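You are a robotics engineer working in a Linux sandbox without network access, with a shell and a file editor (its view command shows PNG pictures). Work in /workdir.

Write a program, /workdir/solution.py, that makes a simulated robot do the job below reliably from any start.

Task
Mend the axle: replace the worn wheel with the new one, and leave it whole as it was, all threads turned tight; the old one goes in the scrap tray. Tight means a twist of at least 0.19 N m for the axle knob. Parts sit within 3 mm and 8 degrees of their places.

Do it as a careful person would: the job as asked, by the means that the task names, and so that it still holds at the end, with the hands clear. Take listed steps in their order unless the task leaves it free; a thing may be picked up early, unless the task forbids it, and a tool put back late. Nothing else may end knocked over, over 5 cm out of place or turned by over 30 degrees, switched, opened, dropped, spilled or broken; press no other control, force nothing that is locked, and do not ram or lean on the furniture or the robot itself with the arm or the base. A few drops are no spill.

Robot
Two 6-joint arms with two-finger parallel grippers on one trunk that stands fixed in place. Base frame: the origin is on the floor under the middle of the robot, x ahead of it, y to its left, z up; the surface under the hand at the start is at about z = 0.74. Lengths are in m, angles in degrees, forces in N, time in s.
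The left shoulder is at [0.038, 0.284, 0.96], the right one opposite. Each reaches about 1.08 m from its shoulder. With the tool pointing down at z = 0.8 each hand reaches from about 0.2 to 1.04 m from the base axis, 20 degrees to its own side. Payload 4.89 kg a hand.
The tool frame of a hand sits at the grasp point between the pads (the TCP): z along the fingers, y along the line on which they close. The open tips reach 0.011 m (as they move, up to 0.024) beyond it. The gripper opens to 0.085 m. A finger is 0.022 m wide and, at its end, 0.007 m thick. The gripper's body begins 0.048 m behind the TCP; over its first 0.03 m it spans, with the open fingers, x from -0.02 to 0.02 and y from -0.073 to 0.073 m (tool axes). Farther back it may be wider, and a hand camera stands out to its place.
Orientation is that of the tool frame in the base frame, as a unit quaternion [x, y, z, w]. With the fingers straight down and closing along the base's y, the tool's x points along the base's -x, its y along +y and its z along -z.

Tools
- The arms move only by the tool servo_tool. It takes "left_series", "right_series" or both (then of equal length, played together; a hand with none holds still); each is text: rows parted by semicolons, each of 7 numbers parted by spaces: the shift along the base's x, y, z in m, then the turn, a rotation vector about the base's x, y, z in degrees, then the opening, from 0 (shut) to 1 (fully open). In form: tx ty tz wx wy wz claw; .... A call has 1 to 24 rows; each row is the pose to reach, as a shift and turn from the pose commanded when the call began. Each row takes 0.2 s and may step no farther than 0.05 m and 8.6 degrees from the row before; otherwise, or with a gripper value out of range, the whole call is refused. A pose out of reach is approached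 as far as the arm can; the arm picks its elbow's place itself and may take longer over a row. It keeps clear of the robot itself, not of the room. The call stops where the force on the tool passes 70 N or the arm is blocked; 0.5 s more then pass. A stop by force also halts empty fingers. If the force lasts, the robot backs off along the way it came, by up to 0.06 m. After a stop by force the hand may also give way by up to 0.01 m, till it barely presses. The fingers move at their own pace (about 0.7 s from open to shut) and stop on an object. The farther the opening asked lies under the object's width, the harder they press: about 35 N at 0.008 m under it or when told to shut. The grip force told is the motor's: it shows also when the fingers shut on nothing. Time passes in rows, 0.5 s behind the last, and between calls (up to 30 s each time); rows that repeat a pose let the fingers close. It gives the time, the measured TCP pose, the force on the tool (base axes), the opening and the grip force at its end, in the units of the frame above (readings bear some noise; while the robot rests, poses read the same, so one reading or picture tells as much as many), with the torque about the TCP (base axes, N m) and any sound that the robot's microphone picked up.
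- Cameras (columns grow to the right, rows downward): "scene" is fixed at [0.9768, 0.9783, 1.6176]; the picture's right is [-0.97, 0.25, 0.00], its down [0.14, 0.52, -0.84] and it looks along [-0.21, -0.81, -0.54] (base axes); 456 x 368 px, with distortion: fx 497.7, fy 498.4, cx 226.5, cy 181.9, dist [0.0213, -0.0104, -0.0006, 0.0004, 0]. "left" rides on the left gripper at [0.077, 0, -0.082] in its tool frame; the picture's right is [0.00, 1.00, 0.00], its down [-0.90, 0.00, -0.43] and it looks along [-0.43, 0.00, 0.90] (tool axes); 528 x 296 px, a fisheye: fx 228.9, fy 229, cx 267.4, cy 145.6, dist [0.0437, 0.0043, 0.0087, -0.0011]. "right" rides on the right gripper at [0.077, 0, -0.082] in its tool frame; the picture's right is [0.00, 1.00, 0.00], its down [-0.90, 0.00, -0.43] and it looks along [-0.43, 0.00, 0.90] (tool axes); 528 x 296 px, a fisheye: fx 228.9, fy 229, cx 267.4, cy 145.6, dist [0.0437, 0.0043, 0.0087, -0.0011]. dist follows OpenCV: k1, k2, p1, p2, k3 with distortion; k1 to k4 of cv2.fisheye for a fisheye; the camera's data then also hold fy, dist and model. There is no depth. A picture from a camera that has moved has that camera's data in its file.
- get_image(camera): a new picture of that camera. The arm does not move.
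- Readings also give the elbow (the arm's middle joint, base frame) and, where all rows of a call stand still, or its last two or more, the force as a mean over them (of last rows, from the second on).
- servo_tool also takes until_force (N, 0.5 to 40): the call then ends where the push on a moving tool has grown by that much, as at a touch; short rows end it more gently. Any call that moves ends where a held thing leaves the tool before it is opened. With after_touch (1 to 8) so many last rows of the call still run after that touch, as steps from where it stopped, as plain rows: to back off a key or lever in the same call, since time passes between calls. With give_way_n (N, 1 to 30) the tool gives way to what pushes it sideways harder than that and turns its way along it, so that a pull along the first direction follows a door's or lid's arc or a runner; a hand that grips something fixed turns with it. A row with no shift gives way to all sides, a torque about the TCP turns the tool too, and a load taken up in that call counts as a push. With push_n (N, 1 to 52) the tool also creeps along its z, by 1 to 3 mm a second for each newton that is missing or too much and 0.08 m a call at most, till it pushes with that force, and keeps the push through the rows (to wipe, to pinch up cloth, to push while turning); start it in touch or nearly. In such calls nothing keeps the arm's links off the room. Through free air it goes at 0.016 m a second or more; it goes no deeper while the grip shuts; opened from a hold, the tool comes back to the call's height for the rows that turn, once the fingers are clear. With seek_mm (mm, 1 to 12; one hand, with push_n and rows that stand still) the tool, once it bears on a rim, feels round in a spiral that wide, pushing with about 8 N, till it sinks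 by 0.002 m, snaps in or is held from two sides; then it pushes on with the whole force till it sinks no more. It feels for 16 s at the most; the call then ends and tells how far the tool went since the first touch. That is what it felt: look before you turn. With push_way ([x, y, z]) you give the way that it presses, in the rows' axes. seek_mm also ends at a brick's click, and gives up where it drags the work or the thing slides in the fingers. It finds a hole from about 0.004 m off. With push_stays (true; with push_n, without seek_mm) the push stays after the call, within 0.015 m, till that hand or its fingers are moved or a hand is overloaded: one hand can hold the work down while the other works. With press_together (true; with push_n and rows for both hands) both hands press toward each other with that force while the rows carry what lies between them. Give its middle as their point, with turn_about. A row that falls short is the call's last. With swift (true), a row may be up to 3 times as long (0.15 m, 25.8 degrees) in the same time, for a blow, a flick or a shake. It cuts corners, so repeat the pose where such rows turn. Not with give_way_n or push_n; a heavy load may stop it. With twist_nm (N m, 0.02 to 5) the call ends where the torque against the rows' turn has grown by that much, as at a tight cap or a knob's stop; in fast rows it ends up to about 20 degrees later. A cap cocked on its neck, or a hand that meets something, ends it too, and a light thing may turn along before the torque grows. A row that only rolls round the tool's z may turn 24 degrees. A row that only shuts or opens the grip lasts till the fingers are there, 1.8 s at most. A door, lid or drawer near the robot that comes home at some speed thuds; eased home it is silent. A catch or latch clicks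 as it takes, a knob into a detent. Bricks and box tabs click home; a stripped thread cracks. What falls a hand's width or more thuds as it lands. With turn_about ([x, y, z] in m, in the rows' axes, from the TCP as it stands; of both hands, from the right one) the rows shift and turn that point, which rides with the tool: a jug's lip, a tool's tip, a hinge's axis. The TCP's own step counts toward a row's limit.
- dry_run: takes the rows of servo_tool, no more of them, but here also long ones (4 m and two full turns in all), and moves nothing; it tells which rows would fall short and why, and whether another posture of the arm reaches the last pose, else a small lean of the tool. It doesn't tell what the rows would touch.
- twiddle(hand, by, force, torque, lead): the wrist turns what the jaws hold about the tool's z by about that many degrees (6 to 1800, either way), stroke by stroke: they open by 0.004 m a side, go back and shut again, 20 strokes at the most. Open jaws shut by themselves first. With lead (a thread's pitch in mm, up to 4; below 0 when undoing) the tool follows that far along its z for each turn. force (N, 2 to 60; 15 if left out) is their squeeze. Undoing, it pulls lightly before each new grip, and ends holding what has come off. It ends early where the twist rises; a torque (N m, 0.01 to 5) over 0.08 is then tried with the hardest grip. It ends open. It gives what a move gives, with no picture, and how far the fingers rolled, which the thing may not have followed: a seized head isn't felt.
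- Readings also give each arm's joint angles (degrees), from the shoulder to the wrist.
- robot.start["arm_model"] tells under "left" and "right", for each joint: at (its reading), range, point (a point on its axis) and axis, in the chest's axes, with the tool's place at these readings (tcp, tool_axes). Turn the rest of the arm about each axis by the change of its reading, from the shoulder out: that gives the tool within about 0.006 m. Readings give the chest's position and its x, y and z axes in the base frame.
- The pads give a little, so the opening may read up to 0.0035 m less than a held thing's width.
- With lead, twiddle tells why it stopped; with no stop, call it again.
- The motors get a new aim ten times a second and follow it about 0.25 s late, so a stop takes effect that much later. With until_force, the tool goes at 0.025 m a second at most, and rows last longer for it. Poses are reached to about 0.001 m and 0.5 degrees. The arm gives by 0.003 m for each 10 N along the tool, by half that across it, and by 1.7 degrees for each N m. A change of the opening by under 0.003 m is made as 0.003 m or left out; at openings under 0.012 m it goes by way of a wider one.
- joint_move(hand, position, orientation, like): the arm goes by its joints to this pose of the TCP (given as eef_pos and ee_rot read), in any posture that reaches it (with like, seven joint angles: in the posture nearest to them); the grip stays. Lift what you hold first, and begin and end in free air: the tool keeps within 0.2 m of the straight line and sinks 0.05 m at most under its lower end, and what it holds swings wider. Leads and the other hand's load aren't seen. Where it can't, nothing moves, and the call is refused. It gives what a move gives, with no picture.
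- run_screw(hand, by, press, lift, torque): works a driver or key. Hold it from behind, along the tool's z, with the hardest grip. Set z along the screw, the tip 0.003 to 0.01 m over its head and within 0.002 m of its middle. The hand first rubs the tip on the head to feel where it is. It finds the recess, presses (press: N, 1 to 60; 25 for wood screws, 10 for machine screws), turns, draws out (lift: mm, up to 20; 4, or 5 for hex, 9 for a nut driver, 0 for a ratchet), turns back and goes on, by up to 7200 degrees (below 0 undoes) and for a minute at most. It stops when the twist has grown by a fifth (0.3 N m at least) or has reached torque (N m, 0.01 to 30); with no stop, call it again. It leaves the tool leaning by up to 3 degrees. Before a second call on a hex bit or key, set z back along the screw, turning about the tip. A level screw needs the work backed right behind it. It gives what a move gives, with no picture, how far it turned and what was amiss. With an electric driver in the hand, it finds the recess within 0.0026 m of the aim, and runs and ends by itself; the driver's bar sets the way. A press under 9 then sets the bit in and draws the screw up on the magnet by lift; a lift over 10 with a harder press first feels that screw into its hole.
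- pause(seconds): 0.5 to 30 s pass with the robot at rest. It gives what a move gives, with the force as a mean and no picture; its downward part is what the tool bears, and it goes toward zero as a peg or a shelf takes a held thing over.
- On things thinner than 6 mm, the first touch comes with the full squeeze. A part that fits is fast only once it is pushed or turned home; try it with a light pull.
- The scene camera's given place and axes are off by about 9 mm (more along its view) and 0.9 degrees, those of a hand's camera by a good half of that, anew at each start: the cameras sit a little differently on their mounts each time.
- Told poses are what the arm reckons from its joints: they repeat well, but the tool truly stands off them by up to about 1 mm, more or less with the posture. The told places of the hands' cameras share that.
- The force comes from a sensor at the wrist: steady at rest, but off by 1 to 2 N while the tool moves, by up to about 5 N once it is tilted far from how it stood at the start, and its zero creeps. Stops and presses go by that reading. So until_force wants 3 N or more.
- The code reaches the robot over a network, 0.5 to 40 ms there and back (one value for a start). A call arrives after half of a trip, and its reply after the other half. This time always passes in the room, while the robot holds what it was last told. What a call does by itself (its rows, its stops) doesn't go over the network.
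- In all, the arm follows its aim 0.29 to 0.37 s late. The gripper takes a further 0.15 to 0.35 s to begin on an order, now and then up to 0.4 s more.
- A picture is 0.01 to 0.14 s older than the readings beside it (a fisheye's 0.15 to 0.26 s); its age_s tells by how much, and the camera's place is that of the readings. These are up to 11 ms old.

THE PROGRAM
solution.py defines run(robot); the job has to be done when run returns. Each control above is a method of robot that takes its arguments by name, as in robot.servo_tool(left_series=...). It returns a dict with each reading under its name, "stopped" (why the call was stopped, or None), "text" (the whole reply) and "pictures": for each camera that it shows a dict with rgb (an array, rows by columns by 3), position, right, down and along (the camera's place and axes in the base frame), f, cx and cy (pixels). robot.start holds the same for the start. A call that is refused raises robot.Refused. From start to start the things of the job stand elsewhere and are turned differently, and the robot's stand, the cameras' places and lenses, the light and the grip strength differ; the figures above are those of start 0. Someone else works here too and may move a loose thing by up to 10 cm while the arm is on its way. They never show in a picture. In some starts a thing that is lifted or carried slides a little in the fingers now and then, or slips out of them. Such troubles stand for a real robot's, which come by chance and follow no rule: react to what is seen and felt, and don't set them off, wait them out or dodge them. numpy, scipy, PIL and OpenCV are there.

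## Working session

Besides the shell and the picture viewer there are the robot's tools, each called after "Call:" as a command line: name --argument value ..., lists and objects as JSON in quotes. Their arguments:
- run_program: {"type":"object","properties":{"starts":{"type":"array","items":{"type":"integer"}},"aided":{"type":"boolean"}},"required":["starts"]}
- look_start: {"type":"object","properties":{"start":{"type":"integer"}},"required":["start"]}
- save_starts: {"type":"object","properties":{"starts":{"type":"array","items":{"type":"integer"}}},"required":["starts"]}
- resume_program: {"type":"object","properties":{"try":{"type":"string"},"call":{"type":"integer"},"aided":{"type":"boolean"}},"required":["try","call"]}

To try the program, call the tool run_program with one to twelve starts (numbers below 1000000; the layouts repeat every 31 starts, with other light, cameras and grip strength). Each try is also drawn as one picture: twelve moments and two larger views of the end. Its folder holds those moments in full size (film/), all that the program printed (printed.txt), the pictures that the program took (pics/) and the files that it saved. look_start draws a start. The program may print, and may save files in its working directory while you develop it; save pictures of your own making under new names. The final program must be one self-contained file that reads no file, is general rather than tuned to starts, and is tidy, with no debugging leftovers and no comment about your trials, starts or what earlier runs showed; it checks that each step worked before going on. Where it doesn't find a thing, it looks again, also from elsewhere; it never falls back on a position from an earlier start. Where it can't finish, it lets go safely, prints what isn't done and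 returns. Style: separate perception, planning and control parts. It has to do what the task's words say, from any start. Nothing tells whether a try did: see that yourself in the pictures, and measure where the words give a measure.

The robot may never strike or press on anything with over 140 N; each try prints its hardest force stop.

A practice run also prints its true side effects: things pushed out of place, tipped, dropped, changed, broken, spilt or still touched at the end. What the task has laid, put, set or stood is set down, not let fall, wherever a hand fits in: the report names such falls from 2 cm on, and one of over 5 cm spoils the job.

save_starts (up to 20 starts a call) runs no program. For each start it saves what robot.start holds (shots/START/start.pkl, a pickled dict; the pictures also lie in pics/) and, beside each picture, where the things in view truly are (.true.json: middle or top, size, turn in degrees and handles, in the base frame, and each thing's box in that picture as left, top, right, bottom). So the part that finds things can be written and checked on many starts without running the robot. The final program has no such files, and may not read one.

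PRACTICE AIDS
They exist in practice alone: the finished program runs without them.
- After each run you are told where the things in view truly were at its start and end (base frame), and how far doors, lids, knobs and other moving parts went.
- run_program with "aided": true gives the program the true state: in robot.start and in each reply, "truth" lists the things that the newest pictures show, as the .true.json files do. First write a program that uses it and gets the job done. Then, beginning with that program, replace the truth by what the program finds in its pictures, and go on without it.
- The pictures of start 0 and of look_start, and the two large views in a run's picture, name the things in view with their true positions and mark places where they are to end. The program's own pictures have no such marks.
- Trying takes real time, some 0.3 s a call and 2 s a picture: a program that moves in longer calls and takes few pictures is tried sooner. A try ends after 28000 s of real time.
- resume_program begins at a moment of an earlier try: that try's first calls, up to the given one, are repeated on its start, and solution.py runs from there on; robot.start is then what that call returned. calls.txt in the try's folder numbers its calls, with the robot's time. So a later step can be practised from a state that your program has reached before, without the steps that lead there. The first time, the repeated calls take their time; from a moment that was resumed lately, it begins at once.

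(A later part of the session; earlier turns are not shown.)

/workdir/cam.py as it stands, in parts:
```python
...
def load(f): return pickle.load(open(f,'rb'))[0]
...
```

```bash
cd /workdir && cat src/10_perception.py && cat src/12_rings.py
```

```text
# ======================================================================================
# Perception
# ======================================================================================

# Hue, its tolerance and the least saturation, once the table's grey is taken as white.
HUES = {"red": (3, 9, 0.35), "orange": (21, 10, 0.42), "brown": (26, 13, 0.22),
        "yellow": (55, 13, 0.35), "blue": (216, 14, 0.26)}
WORK_AREA = grid(np.arange(0.25, 1.2, 0.005), np.arange(-0.6, 0.6, 0.005))


def ramp(x, low, high):
    return np.clip((x - low) / (high - low), 0, 1)


def lookup(image, pixels, outside=0.0):
    """Bilinear values of an image at pixel positions (..., 2)."""
    u, v = pixels[..., 0], pixels[..., 1]
    rows, cols = image.shape[:2]
    inside = (u >= 0) & (u < cols - 1) & (v >= 0) & (v < rows - 1)
    u, v = np.where(inside, u, 0), np.where(inside, v, 0)
    j, i = u.astype(int), v.astype(int)
    a, b = u - j, v - i
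    value = ((1 - b) * ((1 - a) * image[i, j] + a * image[i, j + 1])
             + b * ((1 - a) * image[i + 1, j] + a * image[i + 1, j + 1]))
    return np.where(inside, value, outside)


class View:
    """One picture with its camera model and colour maps.

    mount corrects the told camera pose: a shift and a rotation vector in the camera's axes.
    """

    def __init__(self, picture, mount=None, fingers=None):
        self.fisheye = picture.get("model") == "fisheye"
        self.focal = np.array([picture["f"], picture.get("fy", picture["f"])])
        self.middle = np.array([picture["cx"], picture["cy"]])
        self.dist = np.pad(np.asarray(picture.get("dist", ()), float), (0, 5))
        self.told_position = np.asarray(picture["position"], float)
        axes = np.array([picture["right"], picture["down"], picture["along"]], float).T
        self.told_axes = Rotation.from_matrix(axes).as_matrix()
        self.remount(np.zeros(6) if mount is None else mount)
        rgb = np.asarray(picture["rgb"], np.float32)
        self.rgb = rgb / self._table_colour(rgb)
        self.grey = self.rgb.mean(2)
        self.open = self._open_pixels(fingers)
        self._maps = {}

    def remount(self, mount):
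        self.position = self.told_position + self.told_axes @ mount[:3]
        self.axes = self.told_axes @ Rotation.from_rotvec(mount[3:]).as_matrix()

    def project(self, points):
        c = (points - self.position) @ self.axes
        k = self.dist
        if self.fisheye:
            r = np.maximum(np.hypot(c[..., 0], c[..., 1]), 1e-9)
            t = np.minimum(np.arctan2(r, c[..., 2]), 1.7)
            t2 = t * t
            xy = c[..., :2] * (t * (1 + t2 * (k[0] + t2 * (k[1] + t2 * (k[2] + t2 * k[3])))) / r)[..., None]
        else:
            xy = c[..., :2] / np.maximum(c[..., 2:], 1e-3)
            r2 = np.minimum((xy * xy).sum(-1, keepdims=True), 1.5)
            xy = xy * (1 + r2 * (k[0] + r2 * (k[1] + r2 * k[4])))
        return xy * self.focal + self.middle

    def pixels_per_metre(self, point):
        return self.focal[0] / np.linalg.norm(point - self.position, axis=-1)

    def _table_colour(self, rgb):
        area = grid(np.linspace(0.35, 1.05, 60), np.linspace(-0.45, 0.45, 60), [NOMINAL_TABLE])
        pixels = self.project(area)
        colours = np.stack([lookup(rgb[..., k], pixels) for k in range(3)], -1)
        colours = colours[(colours.min(1) > 45) & (colours.min(1) > 0.8 * colours.max(1))]
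        return np.median(colours, 0).astype(np.float32) if len(colours) > 20 else np.float32(128)

    def _open_pixels(self, fingers):
        """1 where the picture shows the room, 0 on the lens's rim and on the hand's own balls."""
        mask = np.ones(self.grey.shape, np.float32)
        if self.fisheye:
            v, u = np.indices(mask.shape)
            mask[np.hypot(u - self.middle[0], v - self.middle[1]) > 0.49 * mask.shape[1]] = 0
        for *centre, radius in () if fingers is None else fingers:
            u, v = np.round(self.project(np.array(centre))).astype(int)
            cv2.circle(mask, (int(u), int(v)), int(radius * self.pixels_per_metre(np.array(centre))), 0, -1)
        return mask

    def colour(self, name, blur=0.0):
        """How well each pixel fits a named colour, from 0 to 1."""
        key = name, round(float(blur), 1)
        if key not in self._maps:
            self._maps[key] = (cv2.GaussianBlur(self.colour(name), (0, 0), key[1]) if key[1]
                               else self._classify(name).astype(np.float32))
        return self._maps[key]

    def _classify(self, name):
        hue, saturation, value = cv2.split(cv2.cvtColor(cv2.GaussianBlur(self.rgb, (0, 0), 0.7), cv2.COLOR_RGB2HSV))
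        if name == "white":
            return ramp(value, 1.12, 1.3) * ramp(saturation, 0.26, 0.18)
        if name == "table":
            return ramp(saturation, 0.16, 0.1) * ramp(value, 0.45, 0.6) * ramp(value, 1.45, 1.3)
        aim, tolerance, least = HUES[name]
        fit = (ramp(np.abs((hue - aim + 180) % 360 - 180), 1.25 * tolerance, 0.75 * tolerance)
               * ramp(saturation, least - 0.06, least + 0.06) * ramp(value, 0.15, 0.25))
        if name == "orange":
            return fit * ramp(value, 0.6, 0.9)
        return fit * ramp(value, 1.25, 1.05) if name == "brown" else fit

    def channel(self, name, blur):
        """A picture in which the edges of a part of this colour have a step of about 1."""
        key = "channel", name, round(float(blur), 1)
        if key not in self._maps:
            r, g, b = cv2.split(cv2.GaussianBlur(self.rgb, (0, 0), key[2]))
            self._maps[key] = {"grey": lambda: 2.5 * np.log((r + g + b) / 3 + 0.2),
                               "yellow": lambda: 3.0 * ((r + g) / 2 - b),
                               "orange": lambda: 2.5 * (r - b),
                               "brown": lambda: 6.0 * (r - b)}[name]()
        return self._maps[key]

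    def shows(self, name, points, blur=0.0):
        pixels = self.project(points)
        return lookup(self.colour(name, blur), pixels) * lookup(self.open, pixels)

    def sees(self, points):
        return lookup(self.open, self.project(points))


def lift(xy, z):
    return np.concatenate([xy, np.full_like(xy[..., :1], z)], -1)


def find_axle(views, table):
    """Where the knob, the wheels and the jig line up over one another in all views."""
    marks = [("orange", KNOB_TOP - 0.006, 2.0), ("blue", JIG_HEIGHT / 2, 1.0)]
    marks += [("yellow", seat + shape.height / 2, 0.7) for shape, seat in STACK if shape is WHEEL]
    votes = {name: np.zeros(len(WORK_AREA)) for name in ("orange", "blue", "yellow")}
    for view in views:
        blur = 0.012 * view.pixels_per_metre(np.array([0.75, 0, table]))
        for name, height, weight in marks:
            votes[name] += weight * np.sqrt(view.shows(name, lift(WORK_AREA, table + height), blur) + 1e-4)
    score = np.cbrt(votes["orange"] * votes["blue"] * votes["yellow"])
    return WORK_AREA[score.argmax()].copy() if score.max() > 0.7 else None


def find_jig(views, world):
    """The jig's yaw: the one at which its block and its two ears cover the most blue."""
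    outline = np.vstack([grid([-0.028, 0.028], span(0.044, 0.011), [JIG_HEIGHT]),
                         grid(span(0.028, 0.007), [-0.044, 0.044], [JIG_HEIGHT]),
                         grid([-0.007, 0.007], [-0.064, -0.056, 0.056, 0.064], [0.005])])
    poses = grid(world.axle[:1], world.axle[1:], np.arange(-90.0, 90, 3))
    points = placed(outline, poses, world.table)
    return poses[sum(view.shows("blue", points, 1.0).mean(-1) for view in views).argmax()]


def fit_pose(score, candidates, steps):
    """The best of the candidate poses (x, y, yaw), refined on ever finer grids."""
    values = np.concatenate([score(c, steps[0][0]) for c in np.array_split(candidates, len(candidates) // 3000 + 1)])
    pose = candidates[values.argmax()]
    for shift, turn in steps:
        near = pose + grid(span(3 * shift, shift), span(3 * shift, shift), span(3 * turn, turn))
        values = score(near, shift)
        pose = near[values.argmax()]
    return pose, values.max()


def find_leaflet(views, world):
    """The pose at which the leaflet's front is white and its surround is not."""
    def front(across, upward):
        uv = np.array(list(product(across, upward)), float)
        return np.c_[uv[:, 0] * LEAFLET_HALF, LEAFLET_SECTION[0] + uv[:, 1:] * np.diff(LEAFLET_SECTION[:2], axis=0)]

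    along, up = np.linspace(-0.94, 0.94, 9), np.linspace(0.04, 0.96, 6)
    inside = front(along, up)
    outside = np.vstack([front(along, (-0.06, 1.06)), front((-1.09, 1.09), up)])
    slope = np.diff(LEAFLET_SECTION[:2], axis=0)[0]

    def score(poses, step):
        middle, normal = np.moveaxis(placed(np.array([inside.mean(0), inside.mean(0) + [0, -slope[1], slope[0]]]),
                                            poses, world.table), -2, 0)
        total = 0
        for view in views:
            blur = max(0.4 * step * view.pixels_per_metre(np.array([*world.axle, world.table])), 1)
            facing = ramp((unit(view.position - middle) * unit(normal - middle)).sum(-1), 0.05, 0.4)
            within, around = placed(inside, poses, world.table), placed(outside, poses, world.table)
            white = view.shows("white", within, blur) - view.shows("table", within, blur) * 0.5
            total = total + facing * (white.mean(-1) - 0.8 * view.shows("white", around, blur).mean(-1))
        return total

    candidates = grid(span(0.51, 0.03), span(0.51, 0.03), np.arange(-180.0, 180, 12)) + [*world.axle, 0]
    candidates = candidates[np.hypot(*(candidates[:, :2] - world.axle).T) > 0.12]
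    pose, value = fit_pose(score, candidates, ((0.03, 6), (0.012, 3), (0.004, 1)))
    return pose if value > 0.15 else None


def find_tray(views, world):
    """The pose at which the tray's rim and floor are red and its surround is not."""
    def frame(half, z):
        x, y = np.linspace(-half[0], half[0], 7), np.linspace(-half[1], half[1], 6)
        return np.vstack([grid(x, y[[0, -1]], [z]), grid(x[[0, -1]], y[1:-1], [z])])

    inside = np.vstack([frame(TRAY_HALF - 0.005, TRAY_HEIGHT), frame(TRAY_HALF - 0.006, 0), frame(TRAY_HALF / 2, 0.01)])
    outside = np.vstack([frame(TRAY_HALF + 0.007, TRAY_HEIGHT), frame(TRAY_HALF + 0.007, 0)])
    red = sum(view.shows("red", lift(WORK_AREA, world.table + 0.015), 4) for view in views)
    spots = WORK_AREA[red > max(0.7 * red.max(), 0.3)][::5]
    if not len(spots):
        return None

    def score(poses, _):
        within, around = placed(inside, poses, world.table), placed(outside, poses, world.table)
        return sum(view.shows("red", within, 1).mean(-1) - 0.5 * view.shows("red", around, 1).mean(-1)
                   for view in views)

    candidates = np.vstack([lift(spots, yaw) for yaw in np.arange(-90.0, 90, 15)])
    pose, value = fit_pose(score, candidates, ((0.005, 5), (0.0015, 1.5)))
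    return pose if value > 0.45 else None


def ring_edges(view, shape, centres, axes):
    """The edges that a part shows to a view, for N poses at once.

    Gives a list of (channel, sign, weight, points, outward), the arrays being (N, K, 3).
    """
    centres, axes = centres[:, None], axes[:, None]
    sight = view.position - centres
    axes = axes * np.where((sight * axes).sum(-1, keepdims=True) < 0, -1, 1)
    aside = sight - (sight * axes).sum(-1, keepdims=True) * axes + [1e-7, 2e-7, 3e-7]
    front = unit(aside)
    side = np.cross(axes, front)
    limb = np.arccos(np.minimum(shape.radius / np.linalg.norm(aside, axis=-1, keepdims=True), 1))

    def arc(radius, height, angles):
        radial = np.cos(angles) * front + np.sin(angles) * side
        points = centres + height * axes + radius * radial
        outward = unit(np.cross(np.cross(axes, radial), view.position - points))
        return points, outward * np.where((outward * radial).sum(-1, keepdims=True) < 0, -1, 1)

    def shares(n):
        return ((np.arange(n) + 0.5) / n)[None, :, None]

    edges = [(channel, sign, 1.0, *arc(radius, shape.height / 2, 2 * np.pi * shares(20)))
             for radius, channel, sign in shape.circles]
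    core, level = shape.radius - shape.rounding, shape.height / 2 - shape.rounding
    far = arc(core, np.where(limb > 0, -level, level), np.maximum(limb, 0.3) * (2 * shares(12) - 1))
    near = arc(core, level, limb + (2 * np.pi - 2 * limb) * shares(12))
    heights = level * (2 * np.tile(shares(3), (1, 2, 1)) - 1)
    angles = limb * np.repeat([-1, 1], 3)[None, :, None]
    flanks = arc(core, heights, angles)[0], np.cos(angles) * front + np.sin(angles) * side
    points, outward = (np.concatenate(x, 1) for x in zip(far, near, flanks))
    sign, weight = (0, 1.0) if shape.colour == "grey" else (1, 1.5)
    return edges + [(shape.colour, sign, weight, points + shape.rounding * outward, outward)]


def signed_step(step, sign):
    """How well a step in a channel, inside less outside, fits the sign that is expected."""
    return np.abs(step) if sign == 0 else np.maximum(sign * step, -0.3 * sign * step)


def ring_score(views, shape, centres, axes, blur=0.8):
    """From 0 to 1 for each pose: how much of the part's edges the views show there."""
    total = count = 0
    for view in views:
        reach = (0.7 + blur) / view.pixels_per_metre(centres)[:, None, None]
        for channel, sign, weight, points, outward in ring_edges(view, shape, centres, axes):
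            inner, outer = view.project(points - reach * outward), view.project(points + reach * outward)
            image = view.channel(channel, blur)
            seen = lookup(view.open, inner) * lookup(view.open, outer)
            step = signed_step(lookup(image, inner) - lookup(image, outer), sign)
            total = total + weight * (seen * np.tanh(2 * step)).mean(1)
            count = count + weight * (0.25 + 0.75 * seen.mean(1))
    return total / count


def edge_marks(view, shape, centre, axis, reach):
    """Per edge point of a part: the nearest real edge's pixel, its normal and a weight."""
    marks = []
    offsets = np.arange(-reach - 1, reach + 1.01, 0.25)
    for channel, sign, weight, points, outward in ring_edges(view, shape, centre[None], axis[None]):
        pixels = view.project(points[0])
        normals = unit(view.project(points[0] + 1e-4 * outward[0]) - pixels)
        scan = pixels[:, None] + offsets[:, None] * normals[:, None]
        values = lookup(view.channel(channel, 0.6), scan)
        steps = signed_step(values[:, :-8] - values[:, 8:], sign)
        middles = offsets[4:-4]
        peak = (steps * np.exp(-0.5 * (middles / reach) ** 2)).argmax(1)
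        strength = steps[np.arange(len(peak)), peak]
        crest = np.maximum(steps - 0.6 * strength[:, None], 1e-9) * (np.abs(middles - middles[peak, None]) < 1.6)
        shift = (crest * middles).sum(1) / crest.sum(1)
        trust = weight * ramp(strength, 0.06, 0.5) * lookup(view.open, scan).min(1)
        marks.append(np.c_[pixels + shift[:, None] * normals, normals, trust])
    return np.vstack(marks)


def refine_ring(views, shape, centre, axis, shifts, turns=()):
    """Fit a part's pose to the edges, moving it along shifts and turning it about turns."""
    shifts, turns = np.reshape(shifts, (-1, 3)), np.reshape(turns, (-1, 3))
    for reach in (3, 2, 1.5):
        marks = [edge_marks(view, shape, centre, axis, reach) for view in views]

        def moved(x):
            return (centre + 0.001 * x[:len(shifts)] @ shifts,
                    Rotation.from_rotvec(0.02 * x[len(shifts):] @ turns).apply(axis))

        def misses(x):
            c, a = moved(x)
            out = [0.05 * x]
            for view, mark in zip(views, marks):
                points = np.vstack([edge[3][0] for edge in ring_edges(view, shape, c[None], a[None])])
                out.append(((view.project(points) - mark[:, :2]) * mark[:, 2:4]).sum(1) * np.sqrt(mark[:, 4]))
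            return np.concatenate(out)

        centre, axis = moved(least_squares(misses, np.zeros(len(shifts) + len(turns)), loss="soft_l1",
                                           f_scale=0.4, max_nfev=8).x)
    return centre, axis


LEVEL = np.eye(3)[:2]


def best_pose(views, shape, centres, axes, step):
    """The best of many poses that lie about step apart."""
    blur = np.clip(0.45 * step * max(view.pixels_per_metre(centres.mean(0)) for view in views), 0.8, 2.5)
    pieces = np.array_split(np.arange(len(centres)), len(centres) // 1500 + 1)
    best = np.concatenate([ring_score(views, shape, centres[i], axes[i], blur) for i in pieces]).argmax()
    return centres[best], axes[best]


def find_upright(views, shape, guess, reach):
    """An upright part within reach of guess, at its height: centre and score."""
    centres = guess + lift(grid(span(reach, 0.0015), span(reach, 0.0015)), 0)
    centre, _ = best_pose(views, shape, centres, np.tile(UP, (len(centres), 1)), 0.0015)
    centre, _ = refine_ring(views, shape, centre, UP, LEVEL)
    return centre, ring_score(views, shape, centre[None], UP[None])[0]
```

```bash
cd /workdir && cat src/20_planning.py && cat t_plan.py && cat lib0.py && cat m.py cam.py
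```

```text
# ======================================================================================
# Planning
# ======================================================================================
# A pose is (x, y, z, yaw, pitch) of the TCP. The jaws always close along a level line. At
# pitch 0 the fingers point down; at a positive pitch they lean toward the yaw's heading,
# with the camera on their underside.

FULL_OPENING = 0.085
SLANT = 35.0        # the pitch at which the axle passes the palm
TIP_GAP = 0.002     # between the fingertips and whatever the gripped part stands on
JAW_PLAY = 0.020    # how much wider than a part the jaws open to take it
LEAFLET_BERTH = 0.02
YAWS = np.arange(-180.0, 180, 10)


def tool_axes(poses):
    """Rotation matrices (..., 3, 3) of the tool."""
    poses = np.asarray(poses, float)
    ahead, left = heading(poses[..., 3]), heading(poses[..., 3] + 90)
    pitch = np.radians(poses[..., 4:5])
    z = np.sin(pitch) * ahead - np.cos(pitch) * UP
    return np.stack([np.cross(left, z), left, z], -1)


def shifted(pose, shift):
    return pose + np.r_[shift, 0, 0]


def tip_reach(opening):
    """How far the fingertips reach beyond the TCP: they swing forward as they close."""
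    return np.sqrt(0.0575 ** 2 - (opening / 2 - 0.0055) ** 2) - 0.033


def hand_balls(opening):
    """Balls (x, y, z, radius) in tool axes that cover the hand; the fingers' come first."""
    tip, y = tip_reach(opening), opening / 2
    finger = [(x, y + 0.004, tip - 0.005, 0.005) for x in (-0.006, 0.006)]
    finger += [(x, y + 0.006, tip - 0.017, 0.007) for x in (-0.005, 0.005)]
    finger += [(0, y + 0.010, tip - 0.033, 0.014), (0, y + 0.016, tip - 0.052, 0.018),
               (0, 0.04 + 0.45 * y, -0.06, 0.019), (0, 0.02, -0.068, 0.022), (0, 0.045, -0.085, 0.022)]
    finger = np.array(finger)
    body = [(0, 0, -0.105, 0.045), (0, 0, -0.145, 0.047), (-0.052, 0, -0.118, 0.03),
            (0.083, 0, -0.094, 0.025), (0.055, 0, -0.112, 0.016)]
    return np.vstack([finger, finger * [1, -1, 1, 1], body])


FINGER_BALLS = 18


def grip_offset(shape, pitch, depth=None):
    """Where the middle of a part is from the TCP, as (ahead, up), when it is well gripped.

    depth is the height of that middle over what the part stands on.
    """
    depth = shape.height / 2 if depth is None else depth
    sin, cos, tip = np.sin(np.radians(abs(pitch))), np.cos(np.radians(pitch)), tip_reach(shape.width)
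    ahead = np.sign(pitch) * (tip * sin - 0.011 * cos + 0.003)
    return np.array([ahead, depth - TIP_GAP - 0.011 * sin - tip * cos])


def poses_over(point, offset, yaws, pitch):
    """For each yaw, the pose that has point at offset (ahead, up) from its TCP."""
    yaws = np.atleast_1d(np.asarray(yaws, float))
    return np.c_[point - offset[0] * heading(yaws) - offset[1] * UP, yaws, np.full(len(yaws), pitch)]


def line(start, end):
    """Poses close together from start to end; both may be stacks of poses."""
    change = np.abs(end - start).reshape(-1, 5).max(0)
    return np.linspace(start, end, int(max(np.linalg.norm(change[:3]) / 0.012, change[3:].max() / 5)) + 2)


class Linkage:
    """Inverse kinematics of one arm in its elbow-up posture."""

    def __init__(self, start, side):
        model = start["arm_model"][side]
        point = np.array(model["point"]) + start["chest position"]
        normal = np.array(model["axis"][1])
        flat = point - np.outer(point @ normal, normal)
        self.base = point[0]
        self.upper, self.fore, self.wrist = (np.linalg.norm(flat[a] - flat[b]) for a, b in ((3, 1), (4, 3), (6, 5)))
        self.shoulder_offset, self.wrist_offset = (point[[1, 5]] - self.base) @ normal
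        self.tool = (np.array(model["tcp"]) - model["point"][5]) @ np.array(model["tool_axes"][2])

    def bearing(self, point):
        """The heading of the arm's plane with the wrist at this point."""
        d = point - self.base
        distance = np.maximum(np.hypot(d[..., 0], d[..., 1]), 0.15)
        return np.degrees(np.arctan2(d[..., 1], d[..., 0]) - np.arcsin(self.wrist_offset / distance))

    def solve(self, poses):
        """For poses (N, 5): the reach to spare (below 0: out of range) and balls that cover the arm."""
        axes = tool_axes(poses)
        z = axes[..., 2]
        wrist = poses[:, :3] - self.tool * z
        bearing = self.bearing(wrist)
        out, normal = heading(bearing), heading(bearing + 90)
        link = unit(np.cross(z, normal))
        corner = wrist - self.wrist * link
        r, h = ((corner - self.base) * out).sum(1), corner[:, 2] - self.base[2]
        stretch = np.hypot(r, h)
        lean = np.arctan2(h, r) + np.arccos(np.clip(
            (self.upper ** 2 + stretch ** 2 - self.fore ** 2) / (2 * self.upper * stretch), -1, 1))
        elbow = self.base + self.upper * (np.cos(lean)[:, None] * out + np.sin(lean)[:, None] * UP)
        joint = corner - self.wrist_offset * normal
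        spare = np.min([4 * (self.upper + self.fore - 0.003 - stretch), r - 0.25,
                        0.93 - np.abs((z * normal).sum(1)),
                        np.arccos(np.clip((axes[..., 0] * link).sum(1), -1, 1)) - np.radians(12)], 0)
        inward = self.shoulder_offset * normal
        capsules = ((self.base + inward, elbow + inward, 0.07, 4), (elbow, joint, 0.05, 10),
                    (joint + 0.15 * (joint - corner), corner, 0.055, 4),
                    (corner - 0.02 * link, wrist + 0.02 * link, 0.055, 4), (wrist - 0.02 * z, wrist + 0.06 * z, 0.05, 3))
        balls = [lift(np.linspace(a, b, n, axis=1), radius) for a, b, radius, n in capsules]
        return spare, np.concatenate(balls, 1)


class Room:
    """Clearance of one arm's poses among the things of the world.

    load is (shape, middle in tool axes) of a held part; beside holds the other arm's balls.
    """

    def __init__(self, world, linkage, opening, beside, load=None, ignore=(), at_axle=False):
        self.world, self.linkage, self.beside, self.at_axle = world, linkage, beside, at_axle
        self.hand = hand_balls(opening)
        self.load = None if load is None else np.r_[load[1], np.hypot(load[0].radius, load[0].height / 2)]
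        self.parts = [p for p in world.parts if p not in ignore
                      and (p.place in ("table", "tray") or (p.place == "axle" and not at_axle))]

    def balls(self, poses):
        own = self.hand if self.load is None else np.vstack([self.hand, self.load])
        centres = poses[:, None, :3] + np.einsum("nij,kj->nki", tool_axes(poses), own[:, :3])
        spare, arm = self.linkage.solve(poses)
        hand = np.concatenate([centres, np.broadcast_to(own[:, 3:], centres[..., :1].shape)], -1)
        return spare, np.concatenate([hand, arm], 1)

    def clearance(self, poses):
        """The least gap or reach to spare at each pose (..., 5)."""
        world, shape = self.world, poses.shape[:-1]
        spare, balls = self.balls(poses.reshape(-1, 5))
        points, radii = balls[..., :3], balls[..., 3]
        over_table = points[..., 2] - world.table
        over_table[:, :FINGER_BALLS] += 0.03
        gaps = [over_table, jig_distance(points, world)]
        if world.leaflet is not None:
            gaps.append(leaflet_distance(points, world) - LEAFLET_BERTH)
        if world.tray is not None:
            gaps.append(tray_distance(points, world, hollow=True))
        if not self.at_axle:
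            gaps.append(cylinder_distance(points, world.on_axle(AXLE_TIP / 2), UP, AXLE_RADIUS, AXLE_TIP))
        gaps += [cylinder_distance(points, p.centre, p.axis, p.shape.radius, p.shape.height) for p in self.parts]
        near = self.beside[np.linalg.norm(self.beside[:, None, :3] - points.reshape(-1, 3)[::37], axis=-1).min(1) < 0.35]
        gaps += [np.linalg.norm(points - ball[:3], axis=-1) - ball[3] - 0.02 for ball in near[near[:, 3] > 0.02]]
        return np.minimum(spare, (np.min(gaps, 0) - radii).min(1)).reshape(shape)

    def unwound(self, poses):
        """The same poses with each yaw written within half a turn of the arm's own heading."""
        poses = np.array(poses, float)
        middle = self.linkage.bearing(poses[..., :3] - self.linkage.tool * tool_axes(poses)[..., 2])
        poses[..., 3] = middle + (poses[..., 3] - middle + 180) % 360 - 180
        return poses

    def route(self, start, goal):
        """Poses to pass on the way from start to goal, the goal last; None if there is no way."""
        need = min(0.02, *self.clearance(np.array([start, goal]))) - 0.003
        if self.clearance(line(start, goal)).min() >= need:
            return [goal]
        random = np.random.default_rng(0)
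        raised = [shifted(pose, rise * UP) for pose in (start, goal) for rise in (0.04, 0.08, 0.14, 0.2, 0.28)]
        strewn = start + np.clip(random.uniform(-0.3, 1.3, (400, 5)), 0, 1) * (goal - start)
        strewn[:, :3] += random.uniform([-0.2, -0.2, 0], [0.1, 0.2, 0.3], (400, 3))
        if self.load is None:
            strewn[:, 3:] += random.normal(0, [25, 15], (400, 2))
        nodes = np.vstack([raised, strewn])
        nodes = np.vstack([start, goal, nodes[self.clearance(nodes) >= need][:120]])
        cost = np.linalg.norm((nodes[:, None] - nodes) * [1, 1, 1, 0.001, 0.001], axis=-1) + 0.08
        free = set()
        for _ in range(500):
            length, previous = dijkstra(cost, indices=1, return_predecessors=True)
            if not np.isfinite(length[0]):
                break
            chain = [0]
            while chain[-1] != 1:
                chain.append(previous[chain[-1]])
            for a, b in zip(chain, chain[1:]):
                if (a, b) not in free and self.clearance(line(nodes[a], nodes[b])).min() < need:
                    cost[a, b] = cost[b, a] = np.inf
                    break
                free.add((a, b))
            else:
                return list(nodes[chain[1:]])
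        return None


import pickle,glob,time
exec(''.join(open(f).read() for f in sorted(glob.glob('src/[012]*.py'))))
Ls=pickle.load(open('layouts.pkl','rb'))
def world(l):
    w=World(axle=np.array(l['axle']),jig=np.r_[l['axle'],0],tray=np.array(l['tray']),leaflet=np.array(l['leaflet']))
    w.parts=[Part(s,z,'axle',w.on_axle(z+s.height/2)) for s,z in STACK]+[Part(WHEEL,0,'table',np.array(l['wheel']))]
    return w
far=np.array([[9,9,9,.1]])
for i,l in Ls.items():
    s=pickle.load(open(f'shots/{i}/start.pkl','rb')); w=world(l); K={sd:Linkage(s,sd) for sd in('left','right')}
    main='left' if w.axle[1]>0 else 'right'; oth='right' if main=='left' else 'left'
    def best(side,pt,shape,pitch,rise,**kw):
        R=Room(w,K[side],shape.width+.02,far,**kw); P=R.unwound(poses_over(pt,grip_offset(shape,pitch),YAWS,pitch))
        c=R.clearance(line(P,P+[0,0,rise,0,0])).min(0); return '%3d/%2d'%(min(c.max(),.099)*1000,(c>0.005).sum())
    tr=np.r_[w.tray[:2],.753]
    print(i,main[0],'knob',best(main,w.parts[7].centre,KNOB,0,.03,at_axle=True),'worn',best(main,w.parts[2].centre,WHEEL,35,.125,at_axle=True),
      '| new 35',best(main,w.parts[8].centre,WHEEL,35,.06,ignore=w.parts[8:]),'0',best(main,w.parts[8].centre,WHEEL,0,.06,ignore=w.parts[8:]),'oth',best(oth,w.parts[8].centre,WHEEL,35,.06,ignore=w.parts[8:]),best(oth,w.parts[8].centre,WHEEL,0,.06,ignore=w.parts[8:]),
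      '| tray 35',best(main,tr,WHEEL,35,.06),'0',best(main,tr,WHEEL,0,.06),'oth',best(oth,tr,WHEEL,35,.06),best(oth,tr,WHEEL,0,.06))
print(vars(K['left']),vars(K['right']))
import numpy as np, cv2, pickle, time
from scipy.spatial.transform import Rotation as Rot
DOWN=Rot.from_quat([0,1,0,0])
def ori(yaw=0,pitch=0):
    # pitch>0: fingers lean forward (toward +x before yaw)
    return Rot.from_euler('z',yaw,degrees=True)*Rot.from_euler('y',-pitch,degrees=True)*DOWN
class Arm:
    def __init__(s,robot,side):
        s.r=robot;s.side=side;s.last=robot.start;s.claw=min(1,robot.start[side+'_width']/0.085);s.n=0
    @property
    def p(s): return np.array(s.last[s.side+'_eef_pos'])
    @property
    def R(s): return Rot.from_quat(s.last[s.side+'_ee_rot'])
    def rows(s,rows,**kw):
        t='; '.join(' '.join('%.5f'%v for v in r) for r in rows)
        s.last=s.r.servo_tool(**{s.side+'_series':t},**kw)
        return s.last
    def go(s,p=None,R=None,claw=None,step=0.04,rstep=8,**kw):
        if claw is not None: s.claw=claw
        p=s.p if p is None else np.array(p,float); R=s.R if R is None else R
        while True:
            d=p-s.p; w=(R*s.R.inv()).as_rotvec(degrees=True)
            n=max(1,int(np.ceil(max(np.linalg.norm(d)/step,np.linalg.norm(w)/rstep))))
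            m=min(n,24)
            r=s.rows([[*(d*k/n),*(w*k/n),s.claw] for k in range(1,m+1)],**kw)
            if n<=24 or r['stopped']: return r
    def pic(s,name,cam=None):
        r=s.r.get_image(camera=cam or s.side)
        p=r['pictures'][cam or s.side]
        pickle.dump((p,{k:v for k,v in r.items() if k!='pictures'}),open(name+'.pkl','wb'))
        cv2.imwrite(name+'.png',p['rgb'][:,:,::-1])
        return p
def brief(r,side,tag=''):
    first=[l for l in r['text'].split('\n') if not any(l.startswith(k) for k in ('t:','left_','right_','chest','left joints','right joints'))]
    print(tag,'t',r['t'],'p',r[side+'_eef_pos'],'F',r[side+'_ft_force'],'T',r[side+'_wrist_torque'],'w',r[side+'_width'],'g',r[side+'_grasp_force'],[f[:150] for f in first])
def tr(r,*names):
    for t in r.get('truth',[]):
        if t['name'] in names: print('    ',t['name'],t.get('centre'),t['yaw'],t.get('tilt'))
def tip(w): return 0.011+np.sqrt(0.0575**2-(w/2-0.0055)**2)-0.044
def grasp_pose(xy,zb,w,yaw,pitch,gap=0.002):
    th=np.radians(pitch);R=ori(yaw,pitch)
    low=0.011*np.sin(th)+tip(w)*np.cos(th)
    h=(tip(w)*np.sin(th)-0.011*np.cos(th)+0.003) if pitch else 0
    f=np.array([np.cos(np.radians(yaw)),np.sin(np.radians(yaw)),0])
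    return np.array([xy[0],xy[1],zb+gap+low])-h*f,R
import sys,cv2,numpy as np
# m.py out scale cols files...
out=sys.argv[1];sc=float(sys.argv[2]);cols=int(sys.argv[3])
ims=[]
for f in sys.argv[4:]:
    im=cv2.imread(f); im=cv2.resize(im,None,fx=sc,fy=sc,interpolation=cv2.INTER_CUBIC)
    cv2.putText(im,f.split('/')[-1][:-4],(5,15),0,0.5,(0,255,255),1); ims.append(im)
h=max(i.shape[0] for i in ims);w=max(i.shape[1] for i in ims)
ims=[np.pad(i,((0,h-i.shape[0]),(0,w-i.shape[1]),(0,0))) for i in ims]
while len(ims)%cols: ims.append(ims[0]*0)
cv2.imwrite(out,np.vstack([np.hstack(ims[k:k+cols]) for k in range(0,len(ims),cols)]))
import numpy as np,cv2,pickle
def load(f): return pickle.load(open(f,'rb'))[0]
def proj(p,X):
    X=np.asarray(X,float);M=np.array([p['right'],p['down'],p['along']]);c=(X-p['position'])@M.T
    k=p['dist']
    if p['model']=='fisheye':
        r=np.hypot(c[...,0],c[...,1]);t=np.arctan2(r,c[...,2]);t2=t*t
        s=t*(1+t2*(k[0]+t2*(k[1]+t2*(k[2]+t2*k[3]))))/np.maximum(r,1e-9);x=c[...,0]*s;y=c[...,1]*s
    else:
        x=c[...,0]/c[...,2];y=c[...,1]/c[...,2];r2=x*x+y*y;s=1+r2*(k[0]+r2*(k[1]+r2*k[4]))
        x,y=x*s+2*k[2]*x*y+k[3]*(r2+2*x*x),y*s+k[2]*(r2+2*y*y)+2*k[3]*x*y
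    return np.stack([p['f']*x+p['cx'],p['fy']*y+p['cy']],-1)
def crop(f,box,sc):
    im=cv2.imread(f)[box[1]:box[3],box[0]:box[2]]
    return cv2.resize(im,None,fx=sc,fy=sc,interpolation=cv2.INTER_CUBIC)
```

```bash
cd /workdir && cat t_coarse.py t_ring.py && python3 -c "
import pickle
s=pickle.load(open('shots/5/start.pkl','rb'))
print(s.keys())
import pprint
pprint.pprint(s['arm_model'])
print(s['text'][:3000])
"; cat shots/5/pics/000_scene.true.json | head -80; nproc; ls runs runs/*
```

```text
import pickle,json,time,sys
exec(open('src/00_head.py').read()+open('src/10_perception.py').read())
res={}
for i in range(31):
    s=pickle.load(open(f'shots/{i}/start.pkl','rb'))
    th=sum((json.load(open(f'shots/{i}/pics/000_{c}.true.json'))['things'] for c in ('scene','left','right')),[])
    g=lambda n:([t for t in th if t['name']==n]+[None])[0]
    t0=time.time(); views=[View(p) for p in s['pictures'].values()]
    w=World(); w.axle=find_axle(views,w.table); w.jig=find_jig(views,w); w.leaflet=find_leaflet(views,w); w.tray=find_tray(views,w)
    lf=g('axle leaflet'); tr=g('scrap tray')
    nw=[t for t in th if t['name']=='wheel' and t['centre'][2]<0.76][0]['centre']
    print(i,'axle',np.round((w.axle-g('axle knob')['centre'][:2])*1000),w.jig[2],'leaf',np.round(w.leaflet,3),lf and np.round((w.leaflet-[*lf['centre'][:2],lf['yaw']])*[1000,1000,1]),'tray',np.round((w.tray[:2]-tr['top'][:2])*1000),(w.tray[2]-tr['yaw']+90)%180-90,'%.1fs'%(time.time()-t0))
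    res[i]=dict(axle=g('axle knob')['centre'][:2],leaflet=[*lf['centre'][:2],lf['yaw']] if lf else w.leaflet,tray=[*tr['top'][:2],tr['yaw']],wheel=nw)
pickle.dump(res,open('layouts.pkl','wb'))
import pickle,json,time,sys
exec(open('src/00_head.py').read()+open('src/10_perception.py').read()+open('src/12_rings.py').read())
from cam import load
def overlay(view,p,shape,c,a,sc=3,half=70):
    u=np.round(view.project(c)).astype(int)
    im=np.pad(p['rgb'][:,:,::-1],((half,half),(half,half),(0,0)))[u[1]:u[1]+2*half,u[0]:u[0]+2*half]
    im=cv2.resize(im,None,fx=sc,fy=sc,interpolation=cv2.INTER_CUBIC)
    for e in ring_edges(view,shape,c[None],a[None]):
        for q in (view.project(e[3][0])-u+half+0.5)*sc-0.5: cv2.circle(im,tuple(np.round(q*8).astype(int)),10,(255,0,255),-1,cv2.LINE_AA,3)
    return im
if __name__=='__main__':
  cases=[('003_start5/a_near',KNOB,(.6,.2,.9175)),('003_start5/a_above',KNOB,(.6,.2,.9175)),('003_start5/a_wheel',WHEEL,(.476,.061,.749)),('006_start5/d_worn_put_up',WORN_WHEEL,(.45,.2,.749)),
   ('006_start5/d_ls_put_up',LONG_SPACER,(.601,.469,.754)),('009_start5/e_ss_over',SHORT_SPACER,(.5,.45,.747)),('009_start5/e_w2_over',WHEEL,(.701,.359,.749)),('009_start5/e_knob_over',KNOB,(.5,.359,.7485)),
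   ('006_start5/d_all',LONG_SPACER,(.601,.469,.754)),('006_start5/d_all',WORN_WHEEL,(.45,.2,.749)),('009_start5/e_ls_at',LONG_SPACER,(.6,.47,.754)),('009_start5/e_w3_at',WHEEL,(.6,.36,.749))]
  ims=[]
  for f,sh,c in cases:
    p=load('runs/'+f+'.pkl'); v=View(p); c=np.array(c); t0=time.time()
    e,s=find_upright([v],sh,c,0.02); e3,_=refine_ring([v],sh,e,UP,np.eye(3))
    print(f,sh.name,np.round((e-c)*1000,1),'%.2f'%s,'free',np.round((e3-c)*1000,1),'%.2f'%ring_score([v],sh,e3[None],UP[None])[0],'none %.2f'%find_upright([v],sh,c+[0,.07,0],0.015)[1],'%.1fs'%(time.time()-t0))
    ims.append(overlay(v,p,sh,e3,UP))
  cv2.imwrite('v/a.png',np.vstack([np.hstack(ims[k:k+4]) for k in range(0,12,4)]))
dict_keys(['stopped', 'text', 't', 'left_eef_pos', 'left_ee_rot', 'left_ft_force', 'left_wrist_torque', 'left_width', 'left_grasp_force', 'left_joint angles', 'left_elbow', 'right_eef_pos', 'right_ee_rot', 'right_ft_force', 'right_wrist_torque', 'right_width', 'right_grasp_force', 'right_joint angles', 'right_elbow', 'chest position', 'chest axes', 'pictures', 'arm_model'])
{'left': {'at': [-8.31, 2.92, 0.0, 79.65, 82.52, 90.01, -8.31],
          'axis': [[0.0, 0.0, -1.0],
                   [-0.1445, 0.9895, 0.0],
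                   [0.0, 0.0, 0.0],
                   [-0.1445, 0.9895, 0.0],
                   [0.1445, -0.9895, 0.0],
                   [0.9895, 0.1445, -0.0009],
                   [0.0009, 0.0, 1.0]],
          'point': [[0.06, 0.42, 0.0],
                    [0.0799, 0.2834, 0.0],
                    [0.0799, 0.2834, 0.0],
                    [0.0824, 0.4162, 0.4244],
                    [0.4671, 0.4724, 0.4752],
                    [0.4854, 0.3467, 0.4752],
                    [0.5843, 0.3611, 0.3751]],
          'range': [[-170.0, 170.0],
                    [-95.0, 112.0],
                    [0.0, 0.0],
                    [2.0, 164.0],
                    [-66.0, 273.0],
                    [-170.0, 170.0],
                    [-175.0, 175.0]],
          'slides': [False, False, False, False, False, False, False],
          'tcp': [0.5842, 0.3611, 0.233],
          'tool_axes': [[-1.0, 0.0001, 0.0009],
                        [0.0001, 1.0, 0.0],
                        [-0.0009, 0.0, -1.0]]},
 'right': {'at': [16.9, 7.59, 0.0, 86.46, 93.99, 90.01, 16.87],
           'axis': [[0.0, 0.0, 1.0],
                    [-0.2907, 0.9568, 0.0],
                    [0.0, 0.0, 0.0],
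                    [-0.2907, 0.9568, 0.0],
                    [0.2907, -0.9568, 0.0],
                    [-0.9568, -0.2907, 0.001],
                    [-0.0009, -0.0005, -1.0]],
           'point': [[0.06, -0.42, 0.0],
                     [0.0199, -0.288, 0.0],
                     [0.0199, -0.288, 0.0],
                     [0.1117, -0.397, 0.4213],
                     [0.4858, -0.2833, 0.3936],
                     [0.4489, -0.1618, 0.3936],
                     [0.5445, -0.1328, 0.2935]],
           'range': [[-170.0, 170.0],
                     [-95.0, 112.0],
                     [0.0, 0.0],
                     [2.0, 164.0],
                     [-66.0, 273.0],
                     [-170.0, 170.0],
                     [-175.0, 175.0]],
           'slides': [False, False, False, False, False, False, False],
           'tcp': [0.5443, -0.1329, 0.1515],
           'tool_axes': [[-1.0, -0.0004, 0.0009],
                         [-0.0004, 1.0, -0.0005],
                         [-0.0009, -0.0005, -1.0]]}}
t: 0.0
left_eef_pos: [0.5841, 0.3611, 1.1931]
left_ee_rot: [0.0, 1.0, 0.0, -0.001]
left_ft_force: [0.0, 0.0, 0.0]
left_wrist_torque: [0.0, 0.0, 0.0]
left_width: 0.0851
left_grasp_force: 0.0
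left_joint angles: [-8.3, 2.9, 0.0, 79.6, 82.5, 90.0, -8.3]
left_elbow: [0.0821, 0.4162, 1.384]
right_eef_pos: [0.5445, -0.133, 1.1116]
right_ee_rot: [0.0, 1.0, 0.0, -0.001]
right_ft_force: [0.0, 0.0, 0.0]
right_wrist_torque: [0.0, 0.0, 0.0]
right_width: 0.0851
right_grasp_force: 0.1
right_joint angles: [16.9, 7.6, 0.0, 86.5, 94.0, 90.0, 16.9]
right_elbow: [0.112, -0.397, 1.381]
chest position: [-0.0002, -0.0001, 0.9602]
chest axes: [[1.0, 0.0, 0.0], [0.0, 1.0, 0.0], [0.0, 0.0, 1.0]]
{"time_s": 0.0, "things": [{"name": "wheel", "centre": [0.6, 0.2, 0.789], "size": [0.052, 0.051, 0.018], "yaw": -90.0, "tilt": 0, "foot_top_z": [0.78, 0.798], "box": [186, 148, 209, 163]}, {"name": "wheel", "centre": [0.476, 0.061, 0.749], "size": [0.052, 0.051, 0.018], "yaw": 3.0, "tilt": 0, "foot_top_z": [0.74, 0.758], "box": [239, 206, 263, 231]}, {"name": "long spacer", "centre": [0.6, 0.2, 0.844], "size": [0.022, 0.022, 0.028], "yaw": -90.0, "tilt": 0, "foot_top_z": [0.83, 0.858]}, {"name": "wheel", "centre": [0.6, 0.2, 0.867], "size": [0.052, 0.051, 0.018], "yaw": -90.0, "tilt": 0, "foot_top_z": [0.858, 0.876], "box": [183, 134, 208, 150]}, {"name": "wheel", "centre": [0.6, 0.2, 0.899], "size": [0.052, 0.051, 0.018], "yaw": -90.0, "tilt": 0, "foot_top_z": [0.89, 0.908], "box": [181, 118, 208, 144]}, {"name": "axle knob", "centre": [0.6, 0.2, 0.918], "size": [0.034, 0.034, 0.017], "yaw": -90.0, "tilt": 0, "foot_top_z": [0.909, 0.926], "box": [185, 118, 202, 136]}, {"name": "worn wheel", "centre": [0.6, 0.2, 0.821], "size": [0.052, 0.051, 0.018], "yaw": -90.0, "tilt": 0, "foot_top_z": [0.812, 0.83], "box": [184, 141, 209, 158]}, {"name": "scrap tray", "top": [0.623, -0.121, 0.744], "size": [0.12, 0.1], "yaw": -72.0}, {"name": "scrap tray", "centre": [0.623, -0.121, 0.755], "size": [0.13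, 0.11, 0.03], "yaw": -72.0, "tilt": 0, "foot_top_z": [0.74, 0.77], "box": [306, 139, 374, 195]}]}2
runs:
003_start5
004_start5
005_start5
006_start5
007_start5
008_start5
009_start5
010_start5
011_start5

runs/003_start5:
a_above.pkl
a_above.png
a_leaf0.pkl
a_leaf0.png
a_leaf1.pkl
a_leaf1.png
a_leaf2.pkl
a_leaf2.png
a_near.pkl
a_near.png
a_side.pkl
a_side.png
a_side2.pkl
a_side2.png
a_wheel.pkl
a_wheel.png
calls.txt
film
film.png
pics
printed.txt
solution.py

runs/004_start5:
b_0.pkl
b_0.png
b_1.pkl
b_1.png
b_1s.pkl
b_1s.png
b_t0.pkl
b_t0.png
calls.txt
film
film.png
pics
printed.txt
solution.py

runs/005_start5:
c_off.pkl
c_off.png
c_side.pkl
c_side.png
c_up.pkl
c_up.png
calls.txt
film
film.png
pics
printed.txt
solution.py

runs/006_start5:
calls.txt
d_all.pkl
d_all.png
d_knob_put.pkl
d_knob_put.png
d_knob_put_up.pkl
d_knob_put_up.png
d_look.pkl
d_look.png
d_look_s.pkl
d_look_s.png
d_ls_above.pkl
d_ls_above.png
d_ls_at.pkl
d_ls_at.png
d_ls_grip.pkl
d_ls_grip.png
d_ls_lift.pkl
d_ls_lift.png
d_ls_put.pkl
d_ls_put.png
d_ls_put_up.pkl
d_ls_put_up.png
d_ss_above.pkl
d_ss_above.png
d_ss_at.pkl
d_ss_at.png
d_ss_grip.pkl
d_ss_grip.png
d_ss_lift.pkl
d_ss_lift.png
d_ss_put.pkl
d_ss_put.png
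d_ss_put_up.pkl
d_ss_put_up.png
d_w2_above.pkl
d_w2_above.png
d_w2_at.pkl
d_w2_at.png
d_w2_grip.pkl
d_w2_grip.png
d_w2_lift.pkl
d_w2_lift.png
d_w2_put.pkl
d_w2_put.png
d_w2_put_up.pkl
d_w2_put_up.png
d_w3_above.pkl
d_w3_above.png
d_w3_at.pkl
d_w3_at.png
d_w3_grip.pkl
d_w3_grip.png
d_w3_lift.pkl
d_w3_lift.png
d_w3_put.pkl
d_w3_put.png
d_w3_put_up.pkl
d_w3_put_up.png
d_worn_above.pkl
d_worn_above.png
d_worn_at.pkl
d_worn_at.png
d_worn_grip.pkl
d_worn_grip.png
d_worn_lift.pkl
d_worn_lift.png
d_worn_put.pkl
d_worn_put.png
d_worn_put_up.pkl
d_worn_put_up.png
film
film.png
pics
printed.txt
solution.py

runs/007_start5:
calls.txt
e_new_at.pkl
e_new_at.png
e_new_grip.pkl
e_new_grip.png
e_new_over.pkl
e_new_over.png
e_new_pre.pkl
e_new_pre.png
e_new_seek.pkl
e_new_seek.png
film
film.png
pics
printed.txt
solution.py

runs/008_start5:
calls.txt
e_new_at.pkl
e_new_at.png
e_new_grip.pkl
e_new_grip.png
e_new_over.pkl
e_new_over.png
e_new_pre.pkl
e_new_pre.png
e_new_seek.pkl
e_new_seek.png
film
film.png
pics
printed.txt
solution.py

runs/009_start5:
calls.txt
e_knob_at.pkl
e_knob_at.png
e_knob_grip.pkl
e_knob_grip.png
e_knob_on.pkl
e_knob_on.png
e_knob_over.pkl
e_knob_over.png
e_knob_pre.pkl
e_knob_pre.png
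e_ls_at.pkl
e_ls_at.png
e_ls_grip.pkl
e_ls_grip.png
e_ls_over.pkl
e_ls_over.png
e_ls_pre.pkl
e_ls_pre.png
e_ss_at.pkl
e_ss_at.png
e_ss_grip.pkl
e_ss_grip.png
e_ss_over.pkl
e_ss_over.png
e_ss_pre.pkl
e_ss_pre.png
e_w2_at.pkl
e_w2_at.png
e_w2_grip.pkl
e_w2_grip.png
e_w2_over.pkl
e_w2_over.png
e_w2_pre.pkl
e_w2_pre.png
e_w3_at.pkl
e_w3_at.png
e_w3_grip.pkl
e_w3_grip.png
e_w3_over.pkl
e_w3_over.png
e_w3_pre.pkl
e_w3_pre.png
film
film.png
pics
printed.txt
solution.py

runs/010_start5:
calls.txt
f_tight.pkl
f_tight.png
film
film.png
pics
printed.txt
solution.py

runs/011_start5:
calls.txt
film
film.png
printed.txt
solution.py
```

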